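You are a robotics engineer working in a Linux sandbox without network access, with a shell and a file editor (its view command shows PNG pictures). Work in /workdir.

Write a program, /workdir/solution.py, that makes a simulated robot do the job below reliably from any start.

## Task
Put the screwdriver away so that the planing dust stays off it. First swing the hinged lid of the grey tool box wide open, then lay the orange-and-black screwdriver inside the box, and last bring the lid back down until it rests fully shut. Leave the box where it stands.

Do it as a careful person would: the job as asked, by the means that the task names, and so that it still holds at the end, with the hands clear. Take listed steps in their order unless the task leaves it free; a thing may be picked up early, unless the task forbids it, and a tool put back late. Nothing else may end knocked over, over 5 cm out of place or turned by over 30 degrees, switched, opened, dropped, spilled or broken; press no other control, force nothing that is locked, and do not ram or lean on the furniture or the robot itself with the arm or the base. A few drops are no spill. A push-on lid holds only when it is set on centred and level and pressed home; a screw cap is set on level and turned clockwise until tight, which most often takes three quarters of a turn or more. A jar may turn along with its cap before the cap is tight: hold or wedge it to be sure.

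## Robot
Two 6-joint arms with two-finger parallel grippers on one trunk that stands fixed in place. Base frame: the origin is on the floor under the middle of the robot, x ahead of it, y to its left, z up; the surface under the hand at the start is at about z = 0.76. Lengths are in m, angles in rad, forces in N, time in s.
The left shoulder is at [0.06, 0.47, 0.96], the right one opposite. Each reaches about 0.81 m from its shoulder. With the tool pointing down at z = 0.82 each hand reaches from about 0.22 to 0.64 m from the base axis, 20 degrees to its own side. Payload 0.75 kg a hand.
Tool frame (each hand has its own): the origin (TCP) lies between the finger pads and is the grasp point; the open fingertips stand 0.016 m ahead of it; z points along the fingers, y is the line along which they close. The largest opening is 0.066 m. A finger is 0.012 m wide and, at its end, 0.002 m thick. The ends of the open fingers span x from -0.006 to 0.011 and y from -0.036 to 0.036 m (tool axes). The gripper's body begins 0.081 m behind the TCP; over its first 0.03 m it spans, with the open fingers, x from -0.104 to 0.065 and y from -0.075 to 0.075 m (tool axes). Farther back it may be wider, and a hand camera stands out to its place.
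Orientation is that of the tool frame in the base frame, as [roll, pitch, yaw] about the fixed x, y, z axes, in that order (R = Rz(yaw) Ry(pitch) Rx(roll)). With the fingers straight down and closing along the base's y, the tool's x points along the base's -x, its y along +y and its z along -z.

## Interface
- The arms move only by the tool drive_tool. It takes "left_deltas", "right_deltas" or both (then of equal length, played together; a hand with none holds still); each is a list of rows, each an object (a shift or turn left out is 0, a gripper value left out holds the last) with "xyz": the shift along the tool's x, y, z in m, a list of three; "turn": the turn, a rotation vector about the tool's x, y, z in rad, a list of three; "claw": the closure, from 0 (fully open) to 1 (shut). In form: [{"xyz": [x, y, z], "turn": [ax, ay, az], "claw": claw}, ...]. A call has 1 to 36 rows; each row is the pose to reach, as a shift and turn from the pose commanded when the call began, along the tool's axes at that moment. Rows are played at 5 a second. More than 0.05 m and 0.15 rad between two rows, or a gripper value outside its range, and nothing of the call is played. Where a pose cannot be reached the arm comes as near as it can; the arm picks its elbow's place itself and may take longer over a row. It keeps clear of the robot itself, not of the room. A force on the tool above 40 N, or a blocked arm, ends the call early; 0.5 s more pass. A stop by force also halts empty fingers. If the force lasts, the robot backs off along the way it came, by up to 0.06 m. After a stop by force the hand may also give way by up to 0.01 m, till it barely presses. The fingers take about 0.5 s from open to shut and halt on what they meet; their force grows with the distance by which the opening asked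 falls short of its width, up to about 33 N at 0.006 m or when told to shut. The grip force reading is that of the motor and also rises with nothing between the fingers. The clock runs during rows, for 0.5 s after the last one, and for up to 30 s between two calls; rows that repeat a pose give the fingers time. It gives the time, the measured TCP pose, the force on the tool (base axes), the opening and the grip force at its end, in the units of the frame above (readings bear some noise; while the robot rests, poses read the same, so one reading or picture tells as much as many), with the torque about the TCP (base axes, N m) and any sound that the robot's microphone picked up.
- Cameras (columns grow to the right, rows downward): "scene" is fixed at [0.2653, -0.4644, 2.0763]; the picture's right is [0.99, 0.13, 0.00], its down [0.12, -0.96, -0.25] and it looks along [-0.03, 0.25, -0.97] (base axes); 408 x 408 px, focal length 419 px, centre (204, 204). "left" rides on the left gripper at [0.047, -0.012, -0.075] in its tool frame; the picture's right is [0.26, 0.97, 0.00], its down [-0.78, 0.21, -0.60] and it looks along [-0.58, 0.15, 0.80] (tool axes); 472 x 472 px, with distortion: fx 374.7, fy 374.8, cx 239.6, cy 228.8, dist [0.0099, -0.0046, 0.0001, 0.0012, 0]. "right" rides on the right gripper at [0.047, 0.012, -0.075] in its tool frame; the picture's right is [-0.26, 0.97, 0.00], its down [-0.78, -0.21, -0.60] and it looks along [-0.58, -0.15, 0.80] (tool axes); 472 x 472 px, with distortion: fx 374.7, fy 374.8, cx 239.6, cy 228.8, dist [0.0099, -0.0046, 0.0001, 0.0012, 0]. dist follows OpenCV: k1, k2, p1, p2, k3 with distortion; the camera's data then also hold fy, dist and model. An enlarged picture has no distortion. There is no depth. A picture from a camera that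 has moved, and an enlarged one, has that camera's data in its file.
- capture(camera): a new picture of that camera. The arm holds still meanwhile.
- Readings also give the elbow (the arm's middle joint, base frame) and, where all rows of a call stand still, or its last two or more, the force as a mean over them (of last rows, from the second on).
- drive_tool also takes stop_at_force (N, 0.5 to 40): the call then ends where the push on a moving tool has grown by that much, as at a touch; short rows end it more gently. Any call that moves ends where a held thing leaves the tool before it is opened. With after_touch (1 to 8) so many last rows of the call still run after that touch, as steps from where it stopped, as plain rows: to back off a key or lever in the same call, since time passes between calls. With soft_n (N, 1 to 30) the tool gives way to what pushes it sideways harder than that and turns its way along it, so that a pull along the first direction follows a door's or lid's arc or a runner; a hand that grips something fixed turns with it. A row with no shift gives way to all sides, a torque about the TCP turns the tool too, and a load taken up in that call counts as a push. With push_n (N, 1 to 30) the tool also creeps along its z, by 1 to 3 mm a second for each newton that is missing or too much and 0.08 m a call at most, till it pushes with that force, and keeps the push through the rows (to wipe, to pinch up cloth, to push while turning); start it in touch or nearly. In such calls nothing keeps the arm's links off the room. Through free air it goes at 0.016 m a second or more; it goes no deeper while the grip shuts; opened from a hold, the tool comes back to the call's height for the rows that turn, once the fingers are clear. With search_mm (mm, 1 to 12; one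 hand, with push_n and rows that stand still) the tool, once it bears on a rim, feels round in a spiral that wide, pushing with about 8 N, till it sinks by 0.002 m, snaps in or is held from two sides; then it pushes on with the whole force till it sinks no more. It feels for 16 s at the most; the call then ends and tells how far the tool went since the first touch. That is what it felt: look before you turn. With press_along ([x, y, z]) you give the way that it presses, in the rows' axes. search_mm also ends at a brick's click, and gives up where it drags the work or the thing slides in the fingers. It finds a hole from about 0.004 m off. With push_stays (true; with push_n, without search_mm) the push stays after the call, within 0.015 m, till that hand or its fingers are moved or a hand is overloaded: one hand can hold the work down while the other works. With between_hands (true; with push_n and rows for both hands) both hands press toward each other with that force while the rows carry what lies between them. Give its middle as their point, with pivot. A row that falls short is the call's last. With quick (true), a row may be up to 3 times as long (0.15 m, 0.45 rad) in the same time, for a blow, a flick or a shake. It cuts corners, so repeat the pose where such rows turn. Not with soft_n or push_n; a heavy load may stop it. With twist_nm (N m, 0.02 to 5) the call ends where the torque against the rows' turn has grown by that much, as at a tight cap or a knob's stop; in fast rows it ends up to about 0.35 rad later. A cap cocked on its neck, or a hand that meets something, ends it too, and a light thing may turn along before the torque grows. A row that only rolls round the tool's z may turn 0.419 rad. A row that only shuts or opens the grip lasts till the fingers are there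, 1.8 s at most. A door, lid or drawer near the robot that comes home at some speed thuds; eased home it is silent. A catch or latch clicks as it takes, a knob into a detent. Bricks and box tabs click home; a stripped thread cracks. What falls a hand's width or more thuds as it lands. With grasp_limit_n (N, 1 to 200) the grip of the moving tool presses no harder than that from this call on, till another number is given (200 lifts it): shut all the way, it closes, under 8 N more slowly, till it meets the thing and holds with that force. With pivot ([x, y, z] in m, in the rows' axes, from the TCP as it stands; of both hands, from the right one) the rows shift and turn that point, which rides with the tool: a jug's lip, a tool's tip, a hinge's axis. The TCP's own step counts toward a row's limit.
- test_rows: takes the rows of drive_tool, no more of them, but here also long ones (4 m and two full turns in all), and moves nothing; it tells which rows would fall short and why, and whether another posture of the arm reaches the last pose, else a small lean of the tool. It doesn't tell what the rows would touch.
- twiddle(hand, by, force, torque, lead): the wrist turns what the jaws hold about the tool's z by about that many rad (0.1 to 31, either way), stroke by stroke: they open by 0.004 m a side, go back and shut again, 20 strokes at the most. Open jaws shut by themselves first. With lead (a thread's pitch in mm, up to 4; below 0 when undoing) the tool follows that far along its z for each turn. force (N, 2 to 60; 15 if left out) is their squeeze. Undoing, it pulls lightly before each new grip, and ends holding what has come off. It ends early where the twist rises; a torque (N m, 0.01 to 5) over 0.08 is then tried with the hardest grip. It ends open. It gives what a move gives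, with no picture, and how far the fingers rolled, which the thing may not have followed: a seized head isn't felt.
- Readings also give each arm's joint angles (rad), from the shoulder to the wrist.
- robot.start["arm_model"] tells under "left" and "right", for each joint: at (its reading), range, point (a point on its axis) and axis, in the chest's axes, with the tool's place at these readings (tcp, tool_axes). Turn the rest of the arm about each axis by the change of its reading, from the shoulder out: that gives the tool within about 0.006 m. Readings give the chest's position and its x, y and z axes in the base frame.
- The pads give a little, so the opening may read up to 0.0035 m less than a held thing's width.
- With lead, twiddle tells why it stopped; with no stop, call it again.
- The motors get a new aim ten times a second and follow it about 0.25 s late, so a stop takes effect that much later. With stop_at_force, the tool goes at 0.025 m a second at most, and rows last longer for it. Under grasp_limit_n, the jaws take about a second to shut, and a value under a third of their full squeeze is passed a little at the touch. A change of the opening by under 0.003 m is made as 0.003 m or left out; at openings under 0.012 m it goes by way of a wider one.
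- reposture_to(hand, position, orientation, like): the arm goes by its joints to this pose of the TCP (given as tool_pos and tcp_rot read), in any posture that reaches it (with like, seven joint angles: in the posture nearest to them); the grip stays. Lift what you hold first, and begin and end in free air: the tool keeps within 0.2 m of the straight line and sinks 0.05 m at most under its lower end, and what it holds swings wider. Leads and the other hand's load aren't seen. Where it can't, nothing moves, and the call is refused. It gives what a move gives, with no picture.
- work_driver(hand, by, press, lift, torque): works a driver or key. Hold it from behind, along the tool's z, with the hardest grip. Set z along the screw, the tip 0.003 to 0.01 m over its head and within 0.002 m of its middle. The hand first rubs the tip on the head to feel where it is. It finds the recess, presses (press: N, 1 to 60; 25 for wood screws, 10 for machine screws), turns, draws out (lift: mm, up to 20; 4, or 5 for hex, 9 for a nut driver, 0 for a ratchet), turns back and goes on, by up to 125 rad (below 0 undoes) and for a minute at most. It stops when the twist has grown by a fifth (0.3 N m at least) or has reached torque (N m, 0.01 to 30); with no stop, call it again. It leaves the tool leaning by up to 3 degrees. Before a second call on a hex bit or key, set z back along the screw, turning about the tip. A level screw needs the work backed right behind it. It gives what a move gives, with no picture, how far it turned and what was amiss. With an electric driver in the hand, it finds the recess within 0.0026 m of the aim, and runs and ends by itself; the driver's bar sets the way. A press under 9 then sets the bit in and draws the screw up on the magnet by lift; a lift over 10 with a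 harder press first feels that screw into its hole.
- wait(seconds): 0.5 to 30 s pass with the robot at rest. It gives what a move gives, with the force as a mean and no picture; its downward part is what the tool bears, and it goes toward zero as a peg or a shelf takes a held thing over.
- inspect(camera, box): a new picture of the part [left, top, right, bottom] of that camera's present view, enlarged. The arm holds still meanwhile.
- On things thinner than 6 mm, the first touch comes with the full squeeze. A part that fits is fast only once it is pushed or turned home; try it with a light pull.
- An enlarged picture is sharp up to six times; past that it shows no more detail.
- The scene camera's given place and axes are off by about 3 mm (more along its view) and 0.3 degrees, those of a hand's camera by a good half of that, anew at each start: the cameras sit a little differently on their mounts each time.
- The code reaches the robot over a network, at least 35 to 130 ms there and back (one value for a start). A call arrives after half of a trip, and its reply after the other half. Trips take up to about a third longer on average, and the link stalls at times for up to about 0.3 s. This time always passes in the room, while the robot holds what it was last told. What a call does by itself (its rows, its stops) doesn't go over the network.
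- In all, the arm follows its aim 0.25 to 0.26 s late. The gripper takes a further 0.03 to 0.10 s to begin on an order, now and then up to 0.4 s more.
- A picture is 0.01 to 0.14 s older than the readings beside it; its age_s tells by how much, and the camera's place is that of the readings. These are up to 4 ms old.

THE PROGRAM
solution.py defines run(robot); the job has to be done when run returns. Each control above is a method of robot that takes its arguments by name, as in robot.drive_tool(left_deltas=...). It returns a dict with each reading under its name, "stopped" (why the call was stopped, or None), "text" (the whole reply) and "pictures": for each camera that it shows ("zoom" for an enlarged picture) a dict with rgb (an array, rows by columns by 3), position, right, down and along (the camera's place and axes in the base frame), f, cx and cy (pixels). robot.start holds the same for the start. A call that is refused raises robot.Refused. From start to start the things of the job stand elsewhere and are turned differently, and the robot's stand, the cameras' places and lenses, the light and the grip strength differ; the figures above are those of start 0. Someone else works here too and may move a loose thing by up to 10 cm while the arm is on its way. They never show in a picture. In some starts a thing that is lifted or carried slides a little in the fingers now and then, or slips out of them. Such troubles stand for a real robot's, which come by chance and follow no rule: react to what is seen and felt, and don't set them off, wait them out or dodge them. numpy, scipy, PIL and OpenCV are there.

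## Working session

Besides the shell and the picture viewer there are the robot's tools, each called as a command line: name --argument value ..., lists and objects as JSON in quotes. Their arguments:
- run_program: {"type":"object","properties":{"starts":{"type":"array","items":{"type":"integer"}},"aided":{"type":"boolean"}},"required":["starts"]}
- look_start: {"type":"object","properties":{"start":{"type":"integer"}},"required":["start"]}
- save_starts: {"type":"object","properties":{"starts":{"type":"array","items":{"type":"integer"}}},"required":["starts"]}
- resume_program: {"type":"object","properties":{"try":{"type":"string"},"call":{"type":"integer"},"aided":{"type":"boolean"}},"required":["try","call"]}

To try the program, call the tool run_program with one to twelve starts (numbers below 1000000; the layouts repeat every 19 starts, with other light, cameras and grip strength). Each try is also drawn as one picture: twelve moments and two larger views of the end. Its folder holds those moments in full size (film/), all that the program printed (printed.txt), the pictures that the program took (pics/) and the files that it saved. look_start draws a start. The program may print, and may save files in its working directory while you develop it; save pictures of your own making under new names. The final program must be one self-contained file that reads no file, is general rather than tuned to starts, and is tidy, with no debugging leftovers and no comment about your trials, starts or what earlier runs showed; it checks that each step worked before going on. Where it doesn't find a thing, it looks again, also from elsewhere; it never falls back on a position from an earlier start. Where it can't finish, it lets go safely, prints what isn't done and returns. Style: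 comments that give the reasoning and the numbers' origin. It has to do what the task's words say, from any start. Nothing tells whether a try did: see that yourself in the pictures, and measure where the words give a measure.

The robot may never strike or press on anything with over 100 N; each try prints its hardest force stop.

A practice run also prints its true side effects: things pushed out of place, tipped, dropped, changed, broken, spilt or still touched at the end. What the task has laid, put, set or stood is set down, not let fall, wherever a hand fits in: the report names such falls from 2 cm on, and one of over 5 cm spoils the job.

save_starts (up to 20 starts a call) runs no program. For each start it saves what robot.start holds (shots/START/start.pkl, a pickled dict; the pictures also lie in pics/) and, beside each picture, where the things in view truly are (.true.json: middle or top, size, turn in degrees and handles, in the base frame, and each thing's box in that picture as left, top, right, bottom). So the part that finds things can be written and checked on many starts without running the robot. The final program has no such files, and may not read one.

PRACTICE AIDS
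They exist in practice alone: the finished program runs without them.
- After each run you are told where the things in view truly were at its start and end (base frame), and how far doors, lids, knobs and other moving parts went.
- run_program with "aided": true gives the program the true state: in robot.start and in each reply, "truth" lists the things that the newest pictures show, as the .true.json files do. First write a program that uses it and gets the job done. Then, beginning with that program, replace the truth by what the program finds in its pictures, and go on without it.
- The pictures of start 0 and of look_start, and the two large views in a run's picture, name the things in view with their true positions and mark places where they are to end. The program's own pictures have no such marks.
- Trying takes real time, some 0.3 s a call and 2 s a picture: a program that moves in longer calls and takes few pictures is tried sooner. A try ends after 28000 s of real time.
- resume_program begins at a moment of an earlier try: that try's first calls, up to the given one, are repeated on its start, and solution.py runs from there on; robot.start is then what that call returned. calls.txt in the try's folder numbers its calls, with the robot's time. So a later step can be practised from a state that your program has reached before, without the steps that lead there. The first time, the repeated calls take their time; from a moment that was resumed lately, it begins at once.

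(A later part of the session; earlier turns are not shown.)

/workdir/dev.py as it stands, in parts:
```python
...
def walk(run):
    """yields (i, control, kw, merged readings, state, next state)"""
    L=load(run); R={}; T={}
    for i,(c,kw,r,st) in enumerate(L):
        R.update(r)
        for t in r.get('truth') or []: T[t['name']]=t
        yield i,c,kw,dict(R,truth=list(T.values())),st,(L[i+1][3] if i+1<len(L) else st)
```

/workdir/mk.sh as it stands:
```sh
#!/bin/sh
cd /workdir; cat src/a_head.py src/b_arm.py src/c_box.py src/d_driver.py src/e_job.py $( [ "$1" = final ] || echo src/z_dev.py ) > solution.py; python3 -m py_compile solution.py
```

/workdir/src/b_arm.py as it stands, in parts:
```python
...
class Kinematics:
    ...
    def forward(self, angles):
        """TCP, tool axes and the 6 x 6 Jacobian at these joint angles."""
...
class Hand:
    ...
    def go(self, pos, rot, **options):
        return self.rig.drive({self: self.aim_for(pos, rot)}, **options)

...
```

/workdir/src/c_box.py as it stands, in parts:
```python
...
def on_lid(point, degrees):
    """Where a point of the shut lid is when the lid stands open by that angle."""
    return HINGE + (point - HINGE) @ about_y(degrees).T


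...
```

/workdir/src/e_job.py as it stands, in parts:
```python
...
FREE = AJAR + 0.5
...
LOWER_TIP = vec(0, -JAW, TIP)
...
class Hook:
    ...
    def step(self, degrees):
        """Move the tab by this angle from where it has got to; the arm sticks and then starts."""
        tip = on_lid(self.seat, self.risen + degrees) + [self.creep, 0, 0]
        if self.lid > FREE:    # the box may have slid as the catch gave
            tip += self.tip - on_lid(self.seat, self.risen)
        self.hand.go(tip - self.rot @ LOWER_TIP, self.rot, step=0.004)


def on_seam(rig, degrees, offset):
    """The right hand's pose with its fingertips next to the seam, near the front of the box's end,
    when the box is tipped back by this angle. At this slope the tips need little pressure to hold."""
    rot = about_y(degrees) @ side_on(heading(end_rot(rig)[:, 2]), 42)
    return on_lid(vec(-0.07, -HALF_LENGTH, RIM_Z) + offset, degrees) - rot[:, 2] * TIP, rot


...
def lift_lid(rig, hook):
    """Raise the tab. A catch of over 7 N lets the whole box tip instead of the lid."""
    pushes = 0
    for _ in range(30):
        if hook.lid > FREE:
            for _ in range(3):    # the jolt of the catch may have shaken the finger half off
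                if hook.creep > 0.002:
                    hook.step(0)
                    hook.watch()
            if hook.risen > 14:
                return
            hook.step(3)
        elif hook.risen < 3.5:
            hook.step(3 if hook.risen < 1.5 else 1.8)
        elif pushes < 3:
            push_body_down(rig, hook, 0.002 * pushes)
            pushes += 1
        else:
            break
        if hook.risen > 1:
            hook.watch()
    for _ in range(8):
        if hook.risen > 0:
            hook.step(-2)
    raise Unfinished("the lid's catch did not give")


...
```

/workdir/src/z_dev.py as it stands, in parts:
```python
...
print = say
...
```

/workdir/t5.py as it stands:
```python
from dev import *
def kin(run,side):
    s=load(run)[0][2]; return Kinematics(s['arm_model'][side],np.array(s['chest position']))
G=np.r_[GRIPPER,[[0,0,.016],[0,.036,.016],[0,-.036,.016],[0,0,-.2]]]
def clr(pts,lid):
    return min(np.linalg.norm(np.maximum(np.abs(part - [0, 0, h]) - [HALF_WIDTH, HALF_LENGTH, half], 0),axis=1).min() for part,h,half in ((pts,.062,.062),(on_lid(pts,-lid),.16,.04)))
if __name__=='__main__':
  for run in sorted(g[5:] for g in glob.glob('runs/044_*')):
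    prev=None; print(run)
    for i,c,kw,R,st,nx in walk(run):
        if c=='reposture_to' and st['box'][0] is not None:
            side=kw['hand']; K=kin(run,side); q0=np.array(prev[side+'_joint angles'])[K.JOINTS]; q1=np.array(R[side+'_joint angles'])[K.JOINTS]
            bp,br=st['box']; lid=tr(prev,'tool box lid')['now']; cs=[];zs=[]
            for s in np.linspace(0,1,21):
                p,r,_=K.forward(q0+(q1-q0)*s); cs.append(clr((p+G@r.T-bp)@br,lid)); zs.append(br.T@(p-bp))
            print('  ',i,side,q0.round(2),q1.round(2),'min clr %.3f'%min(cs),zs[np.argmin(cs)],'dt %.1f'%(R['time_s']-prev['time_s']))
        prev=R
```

```bash
cd /workdir; python3 - <<'EOF'
s=open('src/e_job.py').read()
a=s.index('        tip = on_lid(self.seat, self.risen + degrees) + [self.creep'); b=s.index('def on_seam(')
s=s[:a]+'''        arc = on_lid(self.seat, self.risen + degrees) - on_lid(self.seat, self.risen)
        # Holding the finger to a fixed x or y would jam it against a box that tips.
        aside = (self.seat[1] - self.spot[1]) / 3 if self.lid > FREE else 0
        self.hand.go(self.tip + arc + [self.creep, aside, 0] - self.rot @ LOWER_TIP, self.rot, step=0.004)


'''+s[b:]
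s=s.replace("    for _ in range(30):\n        if hook.lid > FREE:","    for _ in range(40):\n        if hook.lid > FREE:")
open('src/e_job.py','w').write(s)
EOF
./mk.sh; for r in 045_start15 045_start17; do sed -n '/== stow/,/== shut/p' runs/$r/dev.txt | sed -e 's/ g66.0//; s/ g0.0//; s/\[ */[/g; s/  */ /g; s/box \[.*lid 105.0//' | cut -c1-170; done
```

```text
== stow_screwdriver 0 call 99 t 116 
 .. 100 locate_box [33/64] score 64 share 0.72 [30.3 -132.8 1.6] [0. 0. -4.6] lid 103.1 (105.0)
101 swing_to r [-21 -334 294] p76 lag [-189 -540 106] F [-9 -10 -5] | 
102 come_to_see r [1 -201 241] p75 lag [0 5 5] F [-11 -17 -6] |  sd [-91 -389 15] y-1 t0
 .. 103 sight [0/75] score 75 share 0.82 [9.6 -10.6 1.1] [-2. 0.8 2.1] lid 105.4 (105.0)
104 stow_screwdriver r [1 -123 188] p75 lag [0 2 12] F [-14 -24 -5] |  sd [-91 -389 15] y-1 t0
 .. 105 sight [0/32] score 32 share 0.77 [-1.6 -0.4 -1.7] [-0.1 -0.4 -0.4] lid 105.4 (105.0)
106 withdraw r [-1 -122 257] p76 lag [0 1 35] F [-6 -11 -3] |  sd [-91 -389 15] y-1 t0
 !! 106 right hand out of reach, approached as far as the arm can: row 4 (row 4: the arm is stretched; short by 0.023 m and 0.0 rad)
107 withdraw r [-2 -328 250] p76 lag [1 -2 7] F [12 12 4] |  sd [-91 -389 15] y-1 t0
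108 swing_to r [-242 -872 394] p89 lag [196 560 -137] F [6 -10 8] | 
 .. 110 screwdriver_from_above (array([-88.5, -391.8, 15. ]), -5)
 .. 110 plan_grasp (15, 0)
111 swing_to r [-91 -393 241] p75 lag [-125 -475 159] F [0 -1 6] |  sd [-91 -389 15] y-1 t0
112 pick_screwdriver r [-139 -385 132] p75 lag [-1 -1 1] F [1 1 7] |  sd [-91 -389 15] y-1 t0
 .. 113 screwdriver_from_hand (array([-97.4, -378.6, 12.7]), -7)
114 pick_screwdriver r [-139 -376 75] p75 lag [-1 2 1] F [2 2 6] |  sd [-91 -389 15] y-1 t0
 .. 115 screwdriver_from_hand (array([-103. , -379.7, 16.8]), -7)
116 pick_screwdriver r [-116 -382 54] p75 lag [2 6 4] F [-5 -9 4] g54.0 |  sd [-91 -389 15] y-1 t0
117 pick_screwdriver r [-114 -379 56] p75 lag [1 6 6] F [-5 -7 -1] g54.0 |  sd [-91 -389 15] y-1 t0
118 pick_screwdriver r [-106 -377 27] p75 lag [3 3 3] F [-4 -6 6] g54.0 |  sd [-91 -389 15] y-1 t0
119 pick_screwdriver r [-104 -378 25] p75 lag [2 2 2] F [-3 -2 7] g54.0 |  sd [-91 -389 15] y-1 t0
120 pick_screwdriver r [-102 -378 25] p75 lag [1 2 2] F [-1 -4 3] g32.4 |  sd [-89 -386 15] y-4 t0
121 pick_screwdriver r [-106 -383 71] p76 lag [4 7 16] F [0 -1 -11] g32.3 |  sd [-94 -392 60] y-4 t2
122 lay_screwdriver r [-96 -392 186] p75 lag [2 5 15] F [0 0 -10] g31.8 |  sd [-93 -389 176] y-3 t1
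123 lay_screwdriver r [-43 -330 193] p75 lag [4 5 7] F [-9 -10 -3] g31.8 |  sd [-42 -321 182] y36 t6
124 lay_screwdriver r [-38 -328 185] p75 lag [3 3 6] F [-10 -9 -4] g31.2 |  sd [-45 -315 174] y94 t11
125 lay_screwdriver r [1 -90 176] p76 lag [1 8 15] F [-5 -9 -1] g31.2 |  sd [-5 -82 163] y94 t9
 !! 125 right hand out of reach, approached as far as the arm can: row 10 (row 10: the arm is stretched; short by 0.004 m and 0.0 rad)
126 lay_screwdriver r [2 -83 172] p74 lag [-2 -3 -7] F [3 3 3] g31.2 |  sd [-5 -78 146] y94 t10
127 lay_screwdriver r [-2 -88 137] p77 lag [0 -1 21] F [16 30 0] g31.2 |  sd [-6 -79 125] y93 t11
128 lay_screwdriver r [0 -85 172] p75 lag [0 -1 15] F [-4 -9 -4] g31.2 |  sd [-5 -76 159] y94 t8
129 lay_screwdriver r [1 -84 171] p74 lag [-1 -3 9] F [7 14 2] g31.2 |  sd [-4 -74 158] y94 t8
130 set_down r [-2 -86 67] p74 lag [1 -3 -3] F [6 10 3] g31.2 |  sd [-6 -75 54] y94 t8
131 set_down r [-1 -84 55] p75 lag [2 -5 -3] F [-15 -28 0] g31.2 |  sd [-5 -74 43] y94 t9
132 set_down r [2 -83 41] p75 lag [0 -8 -7] F [2 6 4] g31.2 |  sd [-3 -72 29] y94 t9
133 set_down r [2 -84 35] p75 lag [0 -6 -6] F [-4 -5 4] g31.2 |  sd [-2 -73 23] y94 t9
134 set_down r [4 -83 33] p74 lag [-2 -7 -9] F [1 3 4] g31.2 |  sd [-1 -72 21] y94 t9
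135 set_down r [4 -83 32] p74 lag [-2 -8 -14] F [-4 -10 9] g31.2 |  sd [-1 -72 20] y94 t9
136 set_down r [5 -84 27] p75 lag [-3 -7 -9] F [3 6 5] g53.2 |  sd [-3 -73 19] y94 t0
137 lay_screwdriver r [-4 -91 103] p77 lag [0 -1 23] F [-2 -3 -8] g53.2 |  sd [-3 -73 19] y94 t0
138 lay_screwdriver r [-1 -124 171] p75 lag [1 -3 17] F [15 27 3] |  sd [-3 -73 19] y94 t0
 .. 139 screwdriver_from_hand (array([2. , -66.7, 2.6]), 90)
140 withdraw r [-3 -127 282] p73 lag [3 0 15] F [-7 -13 -4] | 
 !! 140 right hand out of reach, approached as far as the arm can: row 4 (row 4: the arm is stretched; short by 0.014 m and 0.0 rad)
141 withdraw r [-2 -327 274] p74 lag [-1 -3 8] F [12 11 4] | 
142 swing_to r [-242 -872 394] p89 lag [195 560 -111] F [6 -10 7] | 
== shut_lid 0 call 142 t 178 
== stow_screwdriver 0 call 187 t 206 
 .. 188 locate_box [47/83] score 83 share 0.76 [-65.3 55.4 2.4] [0. -0. 0.4] lid 103.4 (105.0)
189 swing_to r [-23 -333 295] p89 lag [-264 -356 105] F [-14 -6 -6] | 
190 come_to_see r [-1 -202 238] p90 lag [4 4 7] F [-15 -12 -5] g65.7 |  sd [97 -334 15] y-157 t157
 .. 191 sight [0/79] score 79 share 0.76 [-1.5 -3.3 6.1] [0.1 1. -1.7] lid 103.8 (105.0)
192 stow_screwdriver r [1 -135 195] p90 lag [3 5 6] F [-16 -16 -3] g65.7 |  sd [97 -334 15] y-157 t157
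 .. 193 sight [0/31] score 31 share 0.77 [-0.9 0.1 -0.7] [-0. -0.3 0.1] lid 105.0 (105.0)
194 withdraw r [1 -132 278] p89 lag [2 2 8] F [-20 -18 -11] g65.7 |  sd [97 -334 15] y-157 t157
195 withdraw r [5 -325 272] p90 lag [-2 -3 14] F [19 8 5] g65.7 |  sd [97 -334 15] y-157 t157
196 swing_to r [-284 -699 400] p89 lag [290 369 -114] F [5 -11 9] g65.7 | 
 .. 198 screwdriver_from_above (array([91.5, -331.4, 15. ]), -159)
 .. 198 plan_grasp (-3, -12)
199 swing_to r [90 -335 236] p78 lag [-376 -353 164] F [-11 -3 0] g65.7 |  sd [97 -334 15] y-157 t157
200 pick_screwdriver r [134 -310 130] p77 lag [4 3 7] F [-21 -5 -1] g65.7 |  sd [97 -334 15] y-157 t157
 .. 201 screwdriver_from_hand (array([93.9, -337.1, 5.4]), -155)
202 pick_screwdriver r [133 -317 74] p78 lag [1 0 1] F [5 1 5] g65.7 |  sd [97 -334 15] y-157 t157
 .. 203 screwdriver_from_hand (array([98.8, -335.5, 15.2]), -156)
204 pick_screwdriver r [96 -344 35] p77 lag [6 0 22] F [21 2 -7] g53.8 |  sd [97 -334 15] y-157 t157
205 pick_screwdriver r [100 -345 53] p77 lag [7 1 25] F [9 2 -8] g53.8 |  sd [97 -334 15] y-157 t157
206 pick_screwdriver r [99 -345 54] p77 lag [9 1 27] F [0 0 -9] g53.8 |  sd [97 -334 15] y-157 t157
207 pick_screwdriver r [108 -336 47] p78 lag [0 1 2] F [3 0 5] g53.8 |  sd [97 -334 15] y-157 t157
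208 pick_screwdriver r [101 -337 28] p78 lag [-2 1 -4] F [-8 -2 10] g53.8 |  sd [97 -334 15] y-157 t157
209 pick_screwdriver r [101 -338 26] p78 lag [-1 2 -3] F [-10 -3 9] g33.7 |  sd [97 -336 15] y-159 t157
210 pick_screwdriver r [89 -339 56] p77 lag [10 2 27] F [-3 -1 -10] g33.7 |  sd [85 -337 45] y-158 t158
211 lay_screwdriver r [93 -340 184] p77 lag [4 1 28] F [-2 0 -10] g33.7 |  sd [91 -336 167] y-158 t159
212 lay_screwdriver r [-35 -330 201] p85 lag [-2 1 12] F [17 6 0] g33.7 |  sd [-34 -329 183] y-116 t145
213 lay_screwdriver r [-46 -331 192] p85 lag [4 2 5] F [-16 -6 -4] g33.7 |  sd [-40 -328 174] y-14 t142
214 lay_screwdriver r [-36 -328 185] p87 lag [0 1 5] F [9 3 4] g33.7 |  sd [-34 -321 167] y87 t144
215 lay_screwdriver r [-1 -104 181] p87 lag [2 4 9] F [-18 -20 -6] g33.7 |  sd [1 -98 164] y88 t145
216 lay_screwdriver r [2 -98 171] p87 lag [0 2 2] F [4 4 6] g33.7 |  sd [5 -91 154] y87 t146
217 lay_screwdriver r [-1 -100 159] p87 lag [1 1 8] F [9 7 4] g33.7 |  sd [3 -93 142] y87 t145
218 lay_screwdriver r [-2 -101 159] p86 lag [2 2 13] F [-13 -13 -6] g33.7 |  sd [1 -95 142] y87 t145
219 lay_screwdriver r [-2 -100 162] p86 lag [4 2 17] F [-15 -14 -7] g33.7 |  sd [1 -94 144] y87 t145
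220 set_down r [2 -100 69] p88 lag [2 1 3] F [4 4 5] g33.7 |  sd [6 -93 51] y87 t147
221 set_down r [-2 -104 50] p87 lag [3 4 7] F [-17 -17 1] g33.7 |  sd [1 -97 33] y87 t145
222 set_down r [1 -100 38] p87 lag [2 4 6] F [-6 -7 4] g33.7 |  sd [5 -94 20] y87 t145
223 set_down r [2 -100 38] p87 lag [2 4 2] F [-4 -4 9] g33.7 |  sd [5 -93 20] y87 t145
224 set_down r [2 -100 38] p87 lag [2 4 2] F [3 2 0] g52.8 |  sd [-3 -92 19] y84 t173
225 lay_screwdriver r [-2 -102 105] p85 lag [4 6 31] F [-2 -3 -10] g52.8 |  sd [-3 -92 19] y84 t173
226 lay_screwdriver r [4 -134 172] p88 lag [0 0 24] F [19 16 -1] g65.7 |  sd [-3 -92 19] y84 t173
 .. 227 screwdriver_from_hand (array([-7. , -89.9, 10.9]), 85)
228 withdraw r [4 -134 292] p88 lag [0 0 12] F [-18 -17 -11] g65.7 | 
229 withdraw r [8 -328 290] p89 lag [-4 -2 14] F [20 8 7] g65.7 | 
230 swing_to r [-283 -699 400] p89 lag [290 367 -97] F [6 -12 9] g65.7 | 
== shut_lid 0 call 230 t 272 
```

run_program --starts '[0,1,3,4,5,6,8,9,10,11]' --aided true

```text
start 0: the program ran to its end; ended at 266 s after 192 calls; force stops 0; side effects: none; picture: runs/046_start0/film.png
truly, at the start (base frame, m): tool box lid middle [0.334, 0.026, 0.927], turned to -0.0 degrees (shut 0.0, open 105.0); cross screwdriver middle [0.409, -0.5, 0.775], turned -123.0 degrees; tool box middle [0.335, 0.026, 0.821], turned -100.0 degrees
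truly, at the end (base frame, m): tool box lid middle [0.35, 0.039, 0.927], turned to -0.0 degrees (shut 0.0, open 105.0); cross screwdriver middle [0.357, 0.003, 0.779], turned 70.0 degrees; tool box middle [0.351, 0.038, 0.821], turned -98.0 degrees
truly, parts that move: tool box lid turns from 0 (shut) to 105 (open) degrees: -0 at the start, -0 to 105 on the way, -0 at the end
== open_lid 0 call 0 t 0 box [0.335, 0.026] -100.0 lid -0.0
== stow_screwdriver 0 call 93 t 110 box [0.345, 0.036] -100.0 lid 105.0
== shut_lid 0 call 139 t 176 box [0.345, 0.036] -100.0 lid 105.0
The screwdriver lies in the tool box and the lid is shut.

start 1: the program ran to its end; ended at 261 s after 196 calls; force stops 0; side effects: none; picture: runs/046_start1/film.png
truly, at the start (base frame, m): tool box lid middle [0.332, 0.064, 0.927], turned to -0.0 degrees (shut 0.0, open 105.0); cross screwdriver middle [0.373, -0.444, 0.775], turned -98.0 degrees; tool box middle [0.333, 0.064, 0.821], turned -81.0 degrees
truly, at the end (base frame, m): tool box lid middle [0.34, 0.083, 0.927], turned to -0.0 degrees (shut 0.0, open 105.0); cross screwdriver middle [0.334, 0.054, 0.779], turned 102.0 degrees; tool box middle [0.341, 0.084, 0.822], turned -82.0 degrees
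truly, parts that move: tool box lid turns from 0 (shut) to 105 (open) degrees: -0 at the start, -0 to 105 on the way, -0 at the end
== open_lid 0 call 0 t 0 box [0.333, 0.064] -81.0 lid -0.0
== stow_screwdriver 0 call 100 t 115 box [0.341, 0.081] -82.0 lid 105.0
== shut_lid 0 call 143 t 175 box [0.339, 0.082] -83.0 lid 105.0
The screwdriver lies in the tool box and the lid is shut.

start 3: the program ran to its end; ended at 258 s after 190 calls; force stops 0; side effects: none; picture: runs/046_start3/film.png
truly, at the start (base frame, m): tool box lid middle [0.378, 0.034, 0.927], turned to -0.0 degrees (shut 0.0, open 105.0); cross screwdriver middle [0.335, -0.326, 0.775], turned -46.0 degrees; tool box middle [0.379, 0.034, 0.821], turned -88.0 degrees
truly, at the end (base frame, m): tool box lid middle [0.389, 0.04, 0.927], turned to -0.0 degrees (shut 0.0, open 105.0); cross screwdriver middle [0.396, -0.02, 0.779], turned 94.0 degrees; tool box middle [0.39, 0.04, 0.822], turned -87.0 degrees
truly, parts that move: tool box lid turns from 0 (shut) to 105 (open) degrees: -0 at the start, -0 to 105 on the way, -0 at the end
== open_lid 0 call 0 t 0 box [0.379, 0.034] -88.0 lid -0.0
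== stow_screwdriver 0 call 94 t 109 box [0.388, 0.039] -87.0 lid 105.0
== shut_lid 0 call 134 t 166 box [0.388, 0.039] -87.0 lid 105.0
Trying to shut the lid: it found no way there; nothing moved.
== shut_lid 1 call 169 t 223 box [0.39, 0.04] -87.0 lid 2.4
The screwdriver lies in the tool box and the lid is shut.

start 4: the program ran to its end; ended at 260 s after 189 calls; force stops 0; side effects: none; picture: runs/046_start4/film.png
truly, at the start (base frame, m): tool box lid middle [0.354, 0.154, 0.927], turned to -0.0 degrees (shut 0.0, open 105.0); cross screwdriver middle [0.409, -0.226, 0.775], turned -93.0 degrees; tool box middle [0.355, 0.154, 0.821], turned -84.0 degrees
truly, at the end (base frame, m): tool box lid middle [0.367, 0.164, 0.927], turned to -0.0 degrees (shut 0.0, open 105.0); cross screwdriver middle [0.364, 0.1, 0.779], turned 99.0 degrees; tool box middle [0.368, 0.164, 0.822], turned -83.0 degrees
truly, parts that move: tool box lid turns from 0 (shut) to 105 (open) degrees: -0 at the start, -0 to 105 on the way, -0 at the end
== open_lid 0 call 0 t 0 box [0.355, 0.154] -84.0 lid -0.0
== stow_screwdriver 0 call 94 t 110 box [0.367, 0.163] -84.0 lid 105.0
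== shut_lid 0 call 136 t 171 box [0.367, 0.163] -84.0 lid 105.0
The screwdriver lies in the tool box and the lid is shut.

start 5: the program ran to its end; ended at 239 s after 167 calls; force stops 0; side effects: none; picture: runs/046_start5/film.png
truly, at the start (base frame, m): tool box lid middle [0.369, 0.016, 0.927], turned to -0.0 degrees (shut 0.0, open 105.0); cross screwdriver middle [0.372, -0.476, 0.775], turned 117.0 degrees; tool box middle [0.37, 0.016, 0.821], turned -91.0 degrees
truly, at the end (base frame, m): tool box lid middle [0.375, 0.022, 0.927], turned to -0.0 degrees (shut 0.0, open 105.0); cross screwdriver middle [0.377, -0.018, 0.779], turned 87.0 degrees; tool box middle [0.376, 0.022, 0.821], turned -91.0 degrees
truly, parts that move: tool box lid turns from 0 (shut) to 105 (open) degrees: -0 at the start, -0 to 105 on the way, -0 at the end
== open_lid 0 call 0 t 0 box [0.37, 0.016] -91.0 lid -0.0
== stow_screwdriver 0 call 76 t 95 box [0.373, 0.021] -92.0 lid 105.0
== shut_lid 0 call 116 t 152 box [0.373, 0.021] -92.0 lid 105.0
The screwdriver lies in the tool box and the lid is shut.

start 6: the program ran to its end; ended at 390 s after 277 calls; force stops 8, the hardest at 40 N; side effects: none; picture: runs/046_start6/film.png
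truly, at the start (base frame, m): tool box lid middle [0.402, -0.038, 0.927], turned to -0.0 degrees (shut 0.0, open 105.0); cross screwdriver middle [0.331, -0.413, 0.775], turned -62.0 degrees; tool box middle [0.403, -0.038, 0.821], turned -91.0 degrees
truly, at the end (base frame, m): tool box lid middle [0.412, -0.024, 0.927], turned to -0.0 degrees (shut 0.0, open 105.0); cross screwdriver middle [0.414, -0.081, 0.772], turned 87.0 degrees; tool box middle [0.413, -0.024, 0.822], turned -94.0 degrees
truly, parts that move: tool box lid turns from 0 (shut) to 105 (open) degrees: -0 at the start, -0 to 105 on the way, -0 at the end
== open_lid 0 call 0 t 0 box [0.403, -0.038] -91.0 lid -0.0
Trying to open the lid: the lid's catch did not give.
== open_lid 1 call 80 t 99 box [0.404, -0.026] -94.0 lid -0.0
== stow_screwdriver 0 call 156 t 200 box [0.41, -0.026] -94.0 lid 105.0
Trying to lay the screwdriver in the box: the screwdriver slipped out of the fingers.
== stow_screwdriver 1 call 180 t 235 box [0.41, -0.026] -94.0 lid 105.0
== shut_lid 0 call 223 t 298 box [0.41, -0.026] -94.0 lid 105.0
The screwdriver lies in the tool box and the lid is shut.

start 8: the program ran to its end; ended at 347 s after 271 calls; force stops 8, the hardest at 40 N; side effects: none; picture: runs/046_start8/film.png
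truly, at the start (base frame, m): tool box lid middle [0.364, -0.022, 0.927], turned to -0.0 degrees (shut 0.0, open 105.0); cross screwdriver middle [0.313, -0.323, 0.775], turned -18.0 degrees; tool box middle [0.365, -0.022, 0.821], turned -87.0 degrees
truly, at the end (base frame, m): tool box lid middle [0.367, 0.003, 0.927], turned to -0.0 degrees (shut 0.0, open 105.0); cross screwdriver middle [0.363, -0.029, 0.779], turned 89.0 degrees; tool box middle [0.368, 0.003, 0.822], turned -91.0 degrees
truly, parts that move: tool box lid turns from 0 (shut) to 105 (open) degrees: -0 at the start, -0 to 105 on the way, -0 at the end
== open_lid 0 call 0 t 0 box [0.365, -0.022] -87.0 lid -0.0
Trying to open the lid: the lid's catch did not give.
== open_lid 1 call 86 t 92 box [0.358, -0.007] -92.0 lid -0.0
== stow_screwdriver 0 call 178 t 202 box [0.365, 0.001] -92.0 lid 105.0
== shut_lid 0 call 217 t 259 box [0.365, 0.001] -92.0 lid 105.0
The screwdriver lies in the tool box and the lid is shut.

start 9: the program ran to its end; ended at 255 s after 183 calls; force stops 0; side effects: none; picture: runs/046_start9/film.png
truly, at the start (base frame, m): tool box lid middle [0.391, 0.014, 0.927], turned to -0.0 degrees (shut 0.0, open 105.0); cross screwdriver middle [0.313, -0.398, 0.775], turned -99.0 degrees; tool box middle [0.392, 0.014, 0.821], turned -100.0 degrees
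truly, at the end (base frame, m): tool box lid middle [0.404, 0.021, 0.927], turned to -0.0 degrees (shut 0.0, open 105.0); cross screwdriver middle [0.397, -0.014, 0.779], turned 81.0 degrees; tool box middle [0.405, 0.021, 0.822], turned -99.0 degrees
truly, parts that move: tool box lid turns from 0 (shut) to 105 (open) degrees: -0 at the start, -0 to 105 on the way, -0 at the end
== open_lid 0 call 0 t 0 box [0.392, 0.014] -100.0 lid -0.0
== stow_screwdriver 0 call 91 t 107 box [0.403, 0.019] -100.0 lid 105.0
== shut_lid 0 call 129 t 165 box [0.403, 0.019] -100.0 lid 105.0
The screwdriver lies in the tool box and the lid is shut.

start 10: the program ran to its end; ended at 287 s after 208 calls; force stops 0; side effects: none; picture: runs/046_start10/film.png
truly, at the start (base frame, m): tool box lid middle [0.393, 0.015, 0.927], turned to -0.0 degrees (shut 0.0, open 105.0); cross screwdriver middle [0.417, -0.255, 0.775], turned 172.0 degrees; tool box middle [0.394, 0.015, 0.821], turned -87.0 degrees
truly, at the end (base frame, m): tool box lid middle [0.403, 0.025, 0.927], turned to -0.0 degrees (shut 0.0, open 105.0); cross screwdriver middle [0.42, 0.007, 0.779], turned 89.0 degrees; tool box middle [0.404, 0.025, 0.821], turned -87.0 degrees
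truly, parts that move: tool box lid turns from 0 (shut) to 105 (open) degrees: -0 at the start, -0 to 105 on the way, -0 at the end
== open_lid 0 call 0 t 0 box [0.394, 0.015] -87.0 lid -0.0
== stow_screwdriver 0 call 86 t 106 box [0.401, 0.024] -87.0 lid 105.0
Trying to lay the screwdriver in the box: the fingers met something above the screwdriver.
== stow_screwdriver 1 call 112 t 140 box [0.401, 0.024] -87.0 lid 105.0
== shut_lid 0 call 154 t 198 box [0.401, 0.024] -87.0 lid 105.0
The screwdriver lies in the tool box and the lid is shut.

start 11: the program ran to its end; ended at 251 s after 189 calls; force stops 0; side effects: none; picture: runs/046_start11/film.png
truly, at the start (base frame, m): tool box lid middle [0.39, 0.001, 0.927], turned to -0.0 degrees (shut 0.0, open 105.0); cross screwdriver middle [0.367, -0.338, 0.775], turned 148.0 degrees; tool box middle [0.391, 0.001, 0.821], turned -86.0 degrees
truly, at the end (base frame, m): tool box lid middle [0.402, 0.009, 0.927], turned to -0.0 degrees (shut 0.0, open 105.0); cross screwdriver middle [0.396, -0.035, 0.779], turned 95.0 degrees; tool box middle [0.403, 0.009, 0.822], turned -86.0 degrees
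truly, parts that move: tool box lid turns from 0 (shut) to 105 (open) degrees: -0 at the start, -0 to 105 on the way, -0 at the end
== open_lid 0 call 0 t 0 box [0.391, 0.001] -86.0 lid -0.0
== stow_screwdriver 0 call 96 t 110 box [0.401, 0.008] -86.0 lid 105.0
== shut_lid 0 call 136 t 164 box [0.401, 0.008] -86.0 lid 105.0
The screwdriver lies in the tool box and the lid is shut.
```

```bash
cd /workdir; cp solution.py sol_046.py; cat > lg.sh <<'EOF'
#!/bin/sh
# lg.sh run fromcall tocall [width]: compact dev log
awk -v a=$2 -v b=$3 '{n=$1+0; if(n>0)c=n; if(c>=a&&c<=b)print}' runs/$1/dev.txt | grep -v " sight" | sed -e 's/ g66.0//; s/ g65.[0-9]//; s/ g0.0//; s/push_body_down/pbd/; s/\[ */[/g; s/  */ /g; s/ (the readings are from.*//; s/: the force on the tool passed its limit//; s/| box \[/|[/; s/ lid 105.0//; s/screwdriver/sd/g' | awk '/^ watch/{printf " |%s %s %s", $3,$5,$7; next} {printf "\n%s", $0} END{print ""}' | cut -c1-${4:-200}
EOF
./lg.sh 046_start8 20 84
```

```text
20 __init__ l [-118 -12 149] p6 lag [6 -1 9] F [-6 -1 3] |[0.365, -0.022] -87 t0 lid -0.0
22 __init__ l [-117 -13 149] p6 lag [8 0 9] F [-6 -1 2] |[0.366, -0.022] -87 t0 lid -0.0
24 step l [-119 -13 148] p6 lag [8 1 21] F [-5 -11 -4] |[0.366, -0.022] -87 t0 lid -0.0
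25 step l [-118 -12 148] p6 lag [7 0 32] F [-3 -7 -9] |[0.366, -0.022] -87 t0 lid -0.0
26 step l [-117 -10 155] p6 lag [5 -1 36] F [-3 -7 -11] |[0.368, -0.022] -87 t0 lid -0.0
27 step l [-116 -10 159] p6 lag [4 -1 43] F [-3 -25 -18] |[0.369, -0.022] -87 t0 lid 0.1
28 step l [-115 -8 158] p7 lag [4 -2 55] F [1 16 1] |[0.369, -0.021] -87 t0 lid 0.0
 !! 28 stopped in row 3 (left hand) at 40 N
29 step l [-116 -8 158] p7 lag [0 0 11] F [0 -18 -10] |[0.369, -0.021] -87 t0 lid 0.1
30 step l [-117 -8 159] p6 lag [1 1 21] F [-1 -24 -14] |[0.369, -0.02] -87 t0 lid 0.0
31 step l [-117 -7 160] p6 lag [2 0 32] F [1 -9 -20] |[0.368, -0.019] -88 t0 lid 0.1
32 step l [-117 -6 160] p6 lag [2 0 43] F [0 -29 -26] |[0.368, -0.019] -88 t0 lid 0.1
33 step l [-117 -6 160] p6 lag [2 0 54] F [1 9 0] |[0.368, -0.019] -88 t0 lid 0.0
 !! 33 stopped in row 3 (left hand) at 40 N
34 step l [-117 -6 159] p6 lag [0 1 12] F [0 -21 -7] |[0.368, -0.019] -88 t0 lid -0.0
35 step l [-117 -6 159] p6 lag [1 1 22] F [1 -23 -15] |[0.368, -0.019] -88 t0 lid 0.0
36 step l [-117 -5 160] p6 lag [1 1 33] F [0 -29 -21] |[0.368, -0.018] -88 t0 lid 0.1
37 step l [-117 -4 159] p6 lag [1 0 45] F [1 9 0] |[0.367, -0.018] -88 t0 lid 0.0
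 !! 37 stopped in row 3 (left hand) at 40 N
38 step l [-117 -4 159] p6 lag [0 1 11] F [1 -1 -6] |[0.367, -0.018] -88 t0 lid 0.0
39 step l [-117 -4 159] p6 lag [0 1 22] F [0 -20 -13] |[0.367, -0.018] -88 t0 lid 0.1
40 step l [-118 -3 160] p6 lag [1 0 32] F [0 -24 -20] |[0.367, -0.017] -88 t0 lid 0.1
41 step l [-118 -2 160] p7 lag [1 0 44] F [0 8 -1] |[0.366, -0.016] -88 t0 lid 0.1
 !! 41 stopped in row 3 (left hand) at 40 N
42 step l [-118 -2 160] p6 lag [0 1 11] F [1 -10 -8] |[0.366, -0.016] -88 t0 lid 0.0
43 step l [-118 -2 160] p6 lag [0 1 22] F [1 -20 -15] |[0.366, -0.016] -88 t0 lid 0.1
44 step l [-118 -1 161] p6 lag [0 1 32] F [0 -23 -19] |[0.366, -0.016] -89 t0 lid 0.1
45 step l [-119 0 159] p6 lag [1 0 44] F [1 13 -1] |[0.366, -0.014] -89 t0 lid 0.0
 !! 45 stopped in row 3 (left hand) at 40 N
46 step l [-119 1 159] p6 lag [0 1 11] F [0 -12 -8] |[0.366, -0.014] -89 t0 lid 0.0
47 step l [-119 1 159] p6 lag [1 1 22] F [0 -27 -16] |[0.366, -0.014] -89 t0 lid 0.0
48 step l [-118 4 163] p7 lag [0 -1 29] F [-1 -27 -19] |[0.366, -0.013] -89 t1 lid 0.1 |1.0 -0.0 0.0,-10
50 step l [-118 4 162] p7 lag [1 -2 41] F [-1 8 -2] |[0.365, -0.012] -89 t1 lid 0.1
 !! 50 stopped in row 3 (left hand) at 40 N
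51 step l [-119 4 162] p7 lag [0 0 11] F [0 -14 -8] |[0.365, -0.012] -90 t1 lid 0.1
52 step l [-119 5 161] p6 lag [1 0 23] F [0 -16 -15] |[0.365, -0.011] -90 t1 lid 0.1
53 step l [-117 6 165] p6 lag [-1 0 30] F [0 -25 -19] |[0.366, -0.011] -90 t2 lid 0.1 |1.6 -0.0 0.0,-11
55 step l [-117 7 168] p6 lag [-1 -1 34] F [1 -19 -21] |[0.365, -0.01] -90 t2 lid 0.1 |2.2 -0.0 0.0,-10
57 step l [-118 8 166] p6 lag [1 -1 43] F [0 -1 -3] |[0.365, -0.01] -90 t2 lid 0.1
 !! 57 stopped in row 2 (left hand) at 40 N |1.7 -0.0 0.0,-10
59 step l [-118 8 165] p6 lag [1 1 8] F [-2 -11 -8] |[0.364, -0.01] -90 t1 lid 0.1 |1.4 -0.0 0.0,-10
61 step l [-119 9 163] p6 lag [1 0 20] F [-3 -20 -14] |[0.365, -0.009] -90 t1 lid 0.1
62 step l [-117 9 166] p6 lag [1 0 29] F [0 -20 -19] |[0.365, -0.009] -91 t2 lid 0.1 |1.7 -0.0 0.0,-11
64 step l [-115 10 170] p6 lag [-1 0 31] F [1 -20 -19] |[0.366, -0.009] -91 t3 lid 0.1 |2.9 -0.0 0.0,-12
66 step l [-115 10 171] p6 lag [-1 0 37] F [0 -28 -24] |[0.366, -0.008] -91 t3 lid 0.1 |3.0 -0.0 0.0,-13
68 step l [-116 11 169] p7 lag [0 0 45] F [0 0 -2] |[0.365, -0.008] -91 t3 lid 0.1
 !! 68 stopped in row 2 (left hand) at 40 N |2.6 -0.0 0.0,-13
70 step l [-116 11 169] p7 lag [0 0 7] F [-2 -11 -6] |[0.365, -0.008] -91 t3 lid 0.1 |2.5 -0.0 0.0,-13
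72 step l [-117 11 168] p6 lag [1 0 14] F [-1 -11 -10] |[0.365, -0.008] -91 t2 lid 0.1 |2.4 -0.0 0.0,-13
74 step l [-117 11 168] p6 lag [1 0 21] F [-1 -14 -15] |[0.365, -0.008] -91 t2 lid 0.1 |2.3 -0.0 0.0,-13
76 step l [-117 12 168] p6 lag [1 1 14] F [-2 -17 -11] |[0.365, -0.008] -91 t2 lid 0.1
77 step l [-117 12 168] p6 lag [1 0 6] F [1 12 -4] |[0.365, -0.008] -91 t2 lid 0.1
78 step l [-117 12 165] p6 lag [2 0 2] F [0 21 0] |[0.365, -0.008] -91 t1 lid 0.1
79 step l [-118 12 159] p6 lag [2 0 0] F [-2 12 1] |[0.367, -0.007] -91 t0 lid 0.0
Trying to open the lid: the lid's catch did not give.
80 withdraw r [-66 -294 176] p43 lag [-1 -2 0] F [6 2 0] |[0.367, -0.007] -91 t0 lid 0.0
81 withdraw r [-68 -296 271] p42 lag [1 0 9] F [1 1 -9] |[0.367, -0.007] -91 t0 lid 0.0
82 swing_to r [-259 -663 394] p88 lag [170 378 -114] F [1 0 -8] |[0.367, -0.007] -91 t0 lid 0.0
83 withdraw l [-173 11 165] p5 lag [-2 0 -6] F [4 20 5] |[0.358, -0.007] -92 t0 lid -0.0
84 withdraw l [-176 8 259] p5 lag [1 3 16] F [1 4 -8] |[0.358, -0.007] -92 t0 lid -0.0
```

```bash
cd /workdir; ./lg.sh 046_start6 168 200;  ./lg.sh 046_start10 95 113; ./lg.sh 046_start3 162 175
```

```text
168 swing_to r [-83 -341 243] p90 lag [-158 -335 157] F [1 -2 7] |[0.41, -0.026] -94 t0 sd [-83 -345 15] y-62 t0
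169 pick_sd r [-110 -298 132] p90 lag [0 1 0] F [1 1 7] |[0.41, -0.026] -94 t0 sd [-83 -345 15] y-62 t0
 .. 170 sd_from_hand (array([-85.2, -332.8, 17.7]), -58)
171 pick_sd r [-107 -297 80] p90 lag [1 -1 -1] F [0 1 7] |[0.41, -0.026] -94 t0 sd [-83 -345 15] y-62 t0
 .. 172 sd_from_hand (array([-86. , -335.4, 16.6]), -58)
173 pick_sd r [-85 -336 58] p90 lag [0 -1 0] F [2 2 7] g53.6 |[0.41, -0.026] -94 t0 sd [-83 -345 15] y-62 t0
174 pick_sd r [-86 -337 24] p90 lag [0 1 -1] F [3 -1 7] g53.6 |[0.41, -0.026] -94 t0 sd [-83 -345 15] y-62 t0
175 pick_sd r [-86 -337 23] p90 lag [0 1 0] F [0 -1 8] g31.8 |[0.41, -0.026] -94 t0 sd [-83 -346 15] y-61 t0
176 pick_sd r [-92 -340 73] p88 lag [6 4 10] F [0 0 -13] g31.8 |[0.41, -0.026] -94 t0 sd [-88 -350 65] y-61 t2
177 lay_sd r [-88 -346 185] p85 lag [4 2 10] F [-5 0 -2] |[0.41, -0.026] -94 t0 sd [40 -301 15] y-107 t167
 !! 177 stopped in row 5 (right hand): the held thing left the tool; the commanded pose is now the measured one
Trying to lay the sd in the box: the sd slipped out of the fingers.
178 withdraw r [-87 -346 272] p84 lag [-1 0 8] F [1 3 -8] |[0.41, -0.026] -94 t0
179 withdraw r [-87 -346 273] p84 lag [-1 0 7] F [2 2 -9] |[0.41, -0.026] -94 t0
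180 swing_to r [-210 -698 393] p88 lag [148 342 -113] F [2 -2 -8] |[0.41, -0.026] -94 t0
== stow_sd 1 call 180 t 235 box [0.41, -0.026] -94.0
 .. 181 locate_box [25/55] score 55 share 0.72 [-48.4 71.6 1.4] [-0. 0. 4.4] lid 103.1 (105.0)
182 swing_to r [-20 -332 300] p90 lag [-221 -340 100] F [-1 -1 3] |[0.41, -0.026] -94 t0
183 come_to_see r [-2 -203 237] p89 lag [3 4 3] F [-11 -9 -3] |[0.41, -0.026] -94 t0 sd [45 -301 15] y-108 t173
185 stow_sd r [0 -134 194] p90 lag [3 3 4] F [-9 -9 0] |[0.41, -0.026] -94 t0 sd [45 -301 15] y-108 t173
187 withdraw r [0 -132 263] p89 lag [0 0 21] F [-4 -3 -6] |[0.41, -0.026] -94 t0 sd [45 -301 15] y-108 t173
188 withdraw r [4 -326 273] p90 lag [-4 -3 11] F [14 6 4] |[0.41, -0.026] -94 t0 sd [45 -301 15] y-108 t173
189 swing_to r [-210 -698 393] p88 lag [238 352 -109] F [1 -2 -8] |[0.41, -0.026] -94 t0
 .. 191 sd_from_above (array([43.5, -296.8, 15.1]), -104)
 .. 191 plan_grasp (-15, 0)
192 swing_to r [43 -301 242] p75 lag [-286 -365 159] F [0 -1 6] |[0.41, -0.026] -94 t0 sd [45 -301 15] y-108 t173
193 pick_sd r [54 -249 133] p75 lag [2 1 -1] F [3 1 7] |[0.41, -0.026] -94 t0 sd [45 -301 15] y-108 t173
 .. 194 sd_from_hand (array([44.9, -294. , 13.2]), -104)
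195 pick_sd r [53 -255 74] p75 lag [3 -1 0] F [2 1 6] |[0.41, -0.026] -94 t0 sd [45 -301 15] y-108 t173
 .. 196 sd_from_hand (array([43.9, -296.4, 15.6]), -105)
197 pick_sd r [40 -308 44] p76 lag [4 1 11] F [10 4 -3] g54.0 |[0.41, -0.026] -94 t0 sd [45 -301 15] y-108 t173
198 pick_sd r [41 -309 52] p75 lag [4 3 15] F [12 3 -8] g54.0 |[0.41, -0.026] -94 t0 sd [45 -301 15] y-108 t173
199 pick_sd r [41 -307 56] p75 lag [5 3 15] F [13 3 -6] g54.0 |[0.41, -0.026] -94 t0 sd [45 -301 15] y-108 t173
200 pick_sd r [45 -297 35] p74 lag [4 2 3] F [-7 -3 6] g54.0 |[0.41, -0.026] -94 t0 sd [45 -301 15] y-108 t173

95 swing_to r [-292 -698 399] p85 lag [277 383 -112] F [5 -10 8] |[0.401, 0.024] -87 t0
 .. 97 sd_from_above (array([59.1, -286.5, 15.1]), 170)
 .. 97 plan_grasp (12, -15)
98 swing_to r [58 -292 237] p71 lag [-319 -436 163] F [-15 -7 -3] |[0.401, 0.024] -87 t0 sd [65 -296 15] y172 t0
99 pick_sd r [107 -294 129] p71 lag [5 0 8] F [-18 -6 2] |[0.401, 0.024] -87 t0 sd [65 -296 15] y172 t0
 .. 100 sd_from_hand (array([62.3, -306.2, 10.3]), 174)
101 pick_sd r [114 -312 127] p71 lag [4 -1 7] F [-21 -4 -2] |[0.401, 0.024] -87 t0 sd [65 -296 15] y172 t0
 .. 102 sd_from_hand (array([64.3, -307.5, 15.7]), 174)
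103 pick_sd r [109 -316 83] p71 lag [1 2 2] F [4 0 6] |[0.401, 0.024] -87 t0 sd [65 -296 15] y172 t0
 .. 104 sd_from_hand (array([65. , -304.4, 15.4]), 175)
105 pick_sd r [68 -317 37] p70 lag [6 3 20] F [20 5 -6] g53.7 |[0.401, 0.024] -87 t0 sd [65 -296 15] y172 t0
106 pick_sd r [71 -315 52] p71 lag [7 2 22] F [4 0 -8] g53.7 |[0.401, 0.024] -87 t0 sd [65 -296 15] y172 t0
107 pick_sd r [72 -315 53] p71 lag [8 2 24] F [-1 0 -9] g53.7 |[0.401, 0.024] -87 t0 sd [65 -296 15] y172 t0
108 pick_sd r [72 -314 53] p71 lag [2 9 -7] F [-12 -3 -1] g53.7 |[0.401, 0.024] -87 t0 sd [65 -296 15] y172 t0
 !! 108 stopped in row 3 (right hand): the force on the tool changed by as much as was asked; the commanded pose now lies on the row's line, as far along as the tool got
109 pick_sd r [72 -308 30] p71 lag [-5 1 -8] F [4 0 5] g53.7 |[0.401, 0.024] -87 t0 sd [65 -296 15] y172 t0
Trying to lay the sd in the box: the fingers met something above the sd.
110 withdraw r [68 -308 259] p71 lag [-2 1 13] F [-1 0 -7] g53.7 |[0.401, 0.024] -87 t0
111 withdraw r [71 -327 262] p71 lag [-4 -2 10] F [22 7 3] g53.7 |[0.401, 0.024] -87 t0
112 swing_to r [-278 -718 394] p89 lag [326 405 -122] F [6 -11 7] g53.7 |[0.401, 0.024] -87 t0
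== stow_sd 1 call 112 t 140 box [0.401, 0.024] -87.0
 .. 113 locate_box [27/68] score 68 share 0.76 [-23.6 20.3 1. ] [0. 0. -2.6] lid 103.5 (105.0)

162 lower_lid r [-61 -244 132] p8 lag [1 -1 12] F [8 4 -12] |[0.39, 0.04] -87 t0 lid 2.4
163 withdraw r [-60 -302 135] p8 lag [0 -2 9] F [7 1 -8] |[0.39, 0.04] -87 t0 lid 2.4
164 withdraw r [-59 -303 277] p8 lag [-1 -1 12] F [-1 1 -9] |[0.39, 0.04] -87 t0 lid 2.4
165 swing_to r [-274 -722 391] p87 lag [194 428 -102] F [1 0 -8] |[0.39, 0.04] -87 t0 lid 2.4
166 shut_lid l [-86 311 192] p12 lag [-1 -1 -1] F [4 0 6] |[0.39, 0.04] -87 t0 lid 2.4
167 withdraw l [-91 367 189] p12 lag [3 1 1] F [-10 -7 2] |[0.39, 0.04] -87 t0 lid 2.4
168 withdraw l [-90 368 274] p11 lag [3 1 7] F [-2 -1 -10] |[0.39, 0.04] -87 t0 lid 2.4
169 swing_to l [-182 683 404] p84 lag [109 -309 -123] F [0 0 -10] |[0.39, 0.04] -87 t0 lid 2.4
Trying to shut the lid: it found no way there; nothing moved.
== shut_lid 1 call 169 t 223 box [0.39, 0.04] -87.0 lid 2.4
 .. 170 locate_box [50/22] score 50 share 0.61 [-22.9 8.5 -1.1] [-0. -0. -3.1] lid 0.0 (2.4)
171 swing_to l [-184 29 327] p6 lag [-62 632 73] F [2 17 -2] |[0.39, 0.04] -87 t0 lid 2.4
172 come_to_see l [-187 -13 197] p6 lag [1 -4 3] F [1 15 3] |[0.39, 0.04] -87 t0 lid 2.4
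174 press_home l [-132 23 230] p45 lag [1 3 14] F [0 -16 0] |[0.39, 0.04] -87 t0 lid 2.4
175 press_home l [-131 30 240] p45 lag [1 3 14] F [0 -16 1] |[0.39, 0.04] -87 t0 lid 2.4
```

```bash
cd /workdir
cat > t8.py <<'EOF'
from t5 import *
Kj=np.array([160,135,260,90,130,13.])
for run,i0 in (('046_start8',27),('045_start17',28),('045_start2',26),('045_start15',27),('045_start7',34)):
    K=kin(run,'left')
    for i,c,kw,R,st,nx in walk(run):
        if i==i0:
            q=np.array(R['left_joint angles'])[K.JOINTS]; J=K.forward(q)[2]; C=J@np.diag(1/Kj)@J.T
            print(run,q.round(2),'Cz mm/N',(C[:3,2]*1000).round(2),'ratio',(C[:3,2]/C[2,2]).round(2),'Cxx,Cyy',(C[0,0]*1000).round(2),(C[1,1]*1000).round(2),'rot deg/N',np.degrees(C[3:,2]).round(2), 'uniform', ((J[:3]@J[2])/(J[2]@J[2])).round(2))
EOF
python3 t8.py
```

```text
046_start8 [ 1.6   0.91  1.23 -1.52  1.58  0.58] Cz mm/N [ 0.01 -0.34  2.63] ratio [ 0.   -0.13  1.  ] Cxx,Cyy 1.72 0.68 rot deg/N [-0.28 -0.11 -0.02] uniform [-0.   -0.16  1.  ]
045_start17 [ 1.46  0.81  1.41 -1.65  1.44  0.59] Cz mm/N [ 0.04 -0.34  2.71] ratio [ 0.01 -0.13  1.  ] Cxx,Cyy 1.57 0.89 rot deg/N [-0.27 -0.14 -0.02] uniform [ 0.02 -0.16  1.  ]
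045_start2 [ 1.57  0.7   1.64 -1.38  1.56  0.8 ] Cz mm/N [ 0.06 -0.38  1.87] ratio [ 0.03 -0.2   1.  ] Cxx,Cyy 1.16 0.84 rot deg/N [-0.21 -0.11 -0.02] uniform [ 0.02 -0.25  1.  ]
045_start15 [ 1.7   0.49  2.15 -1.37  1.6   1.07] Cz mm/N [-0.   -0.26  1.04] ratio [-0.   -0.25  1.  ] Cxx,Cyy 0.66 0.86 rot deg/N [-0.15 -0.08 -0.02] uniform [-0.02 -0.29  1.  ]
045_start7 [ 1.56  0.93  1.17 -1.48  1.43  0.56] Cz mm/N [ 0.06 -0.44  2.92] ratio [ 0.02 -0.15  1.  ] Cxx,Cyy 1.89 0.73 rot deg/N [-0.29 -0.12 -0.02] uniform [ 0.02 -0.18  1.  ]
```

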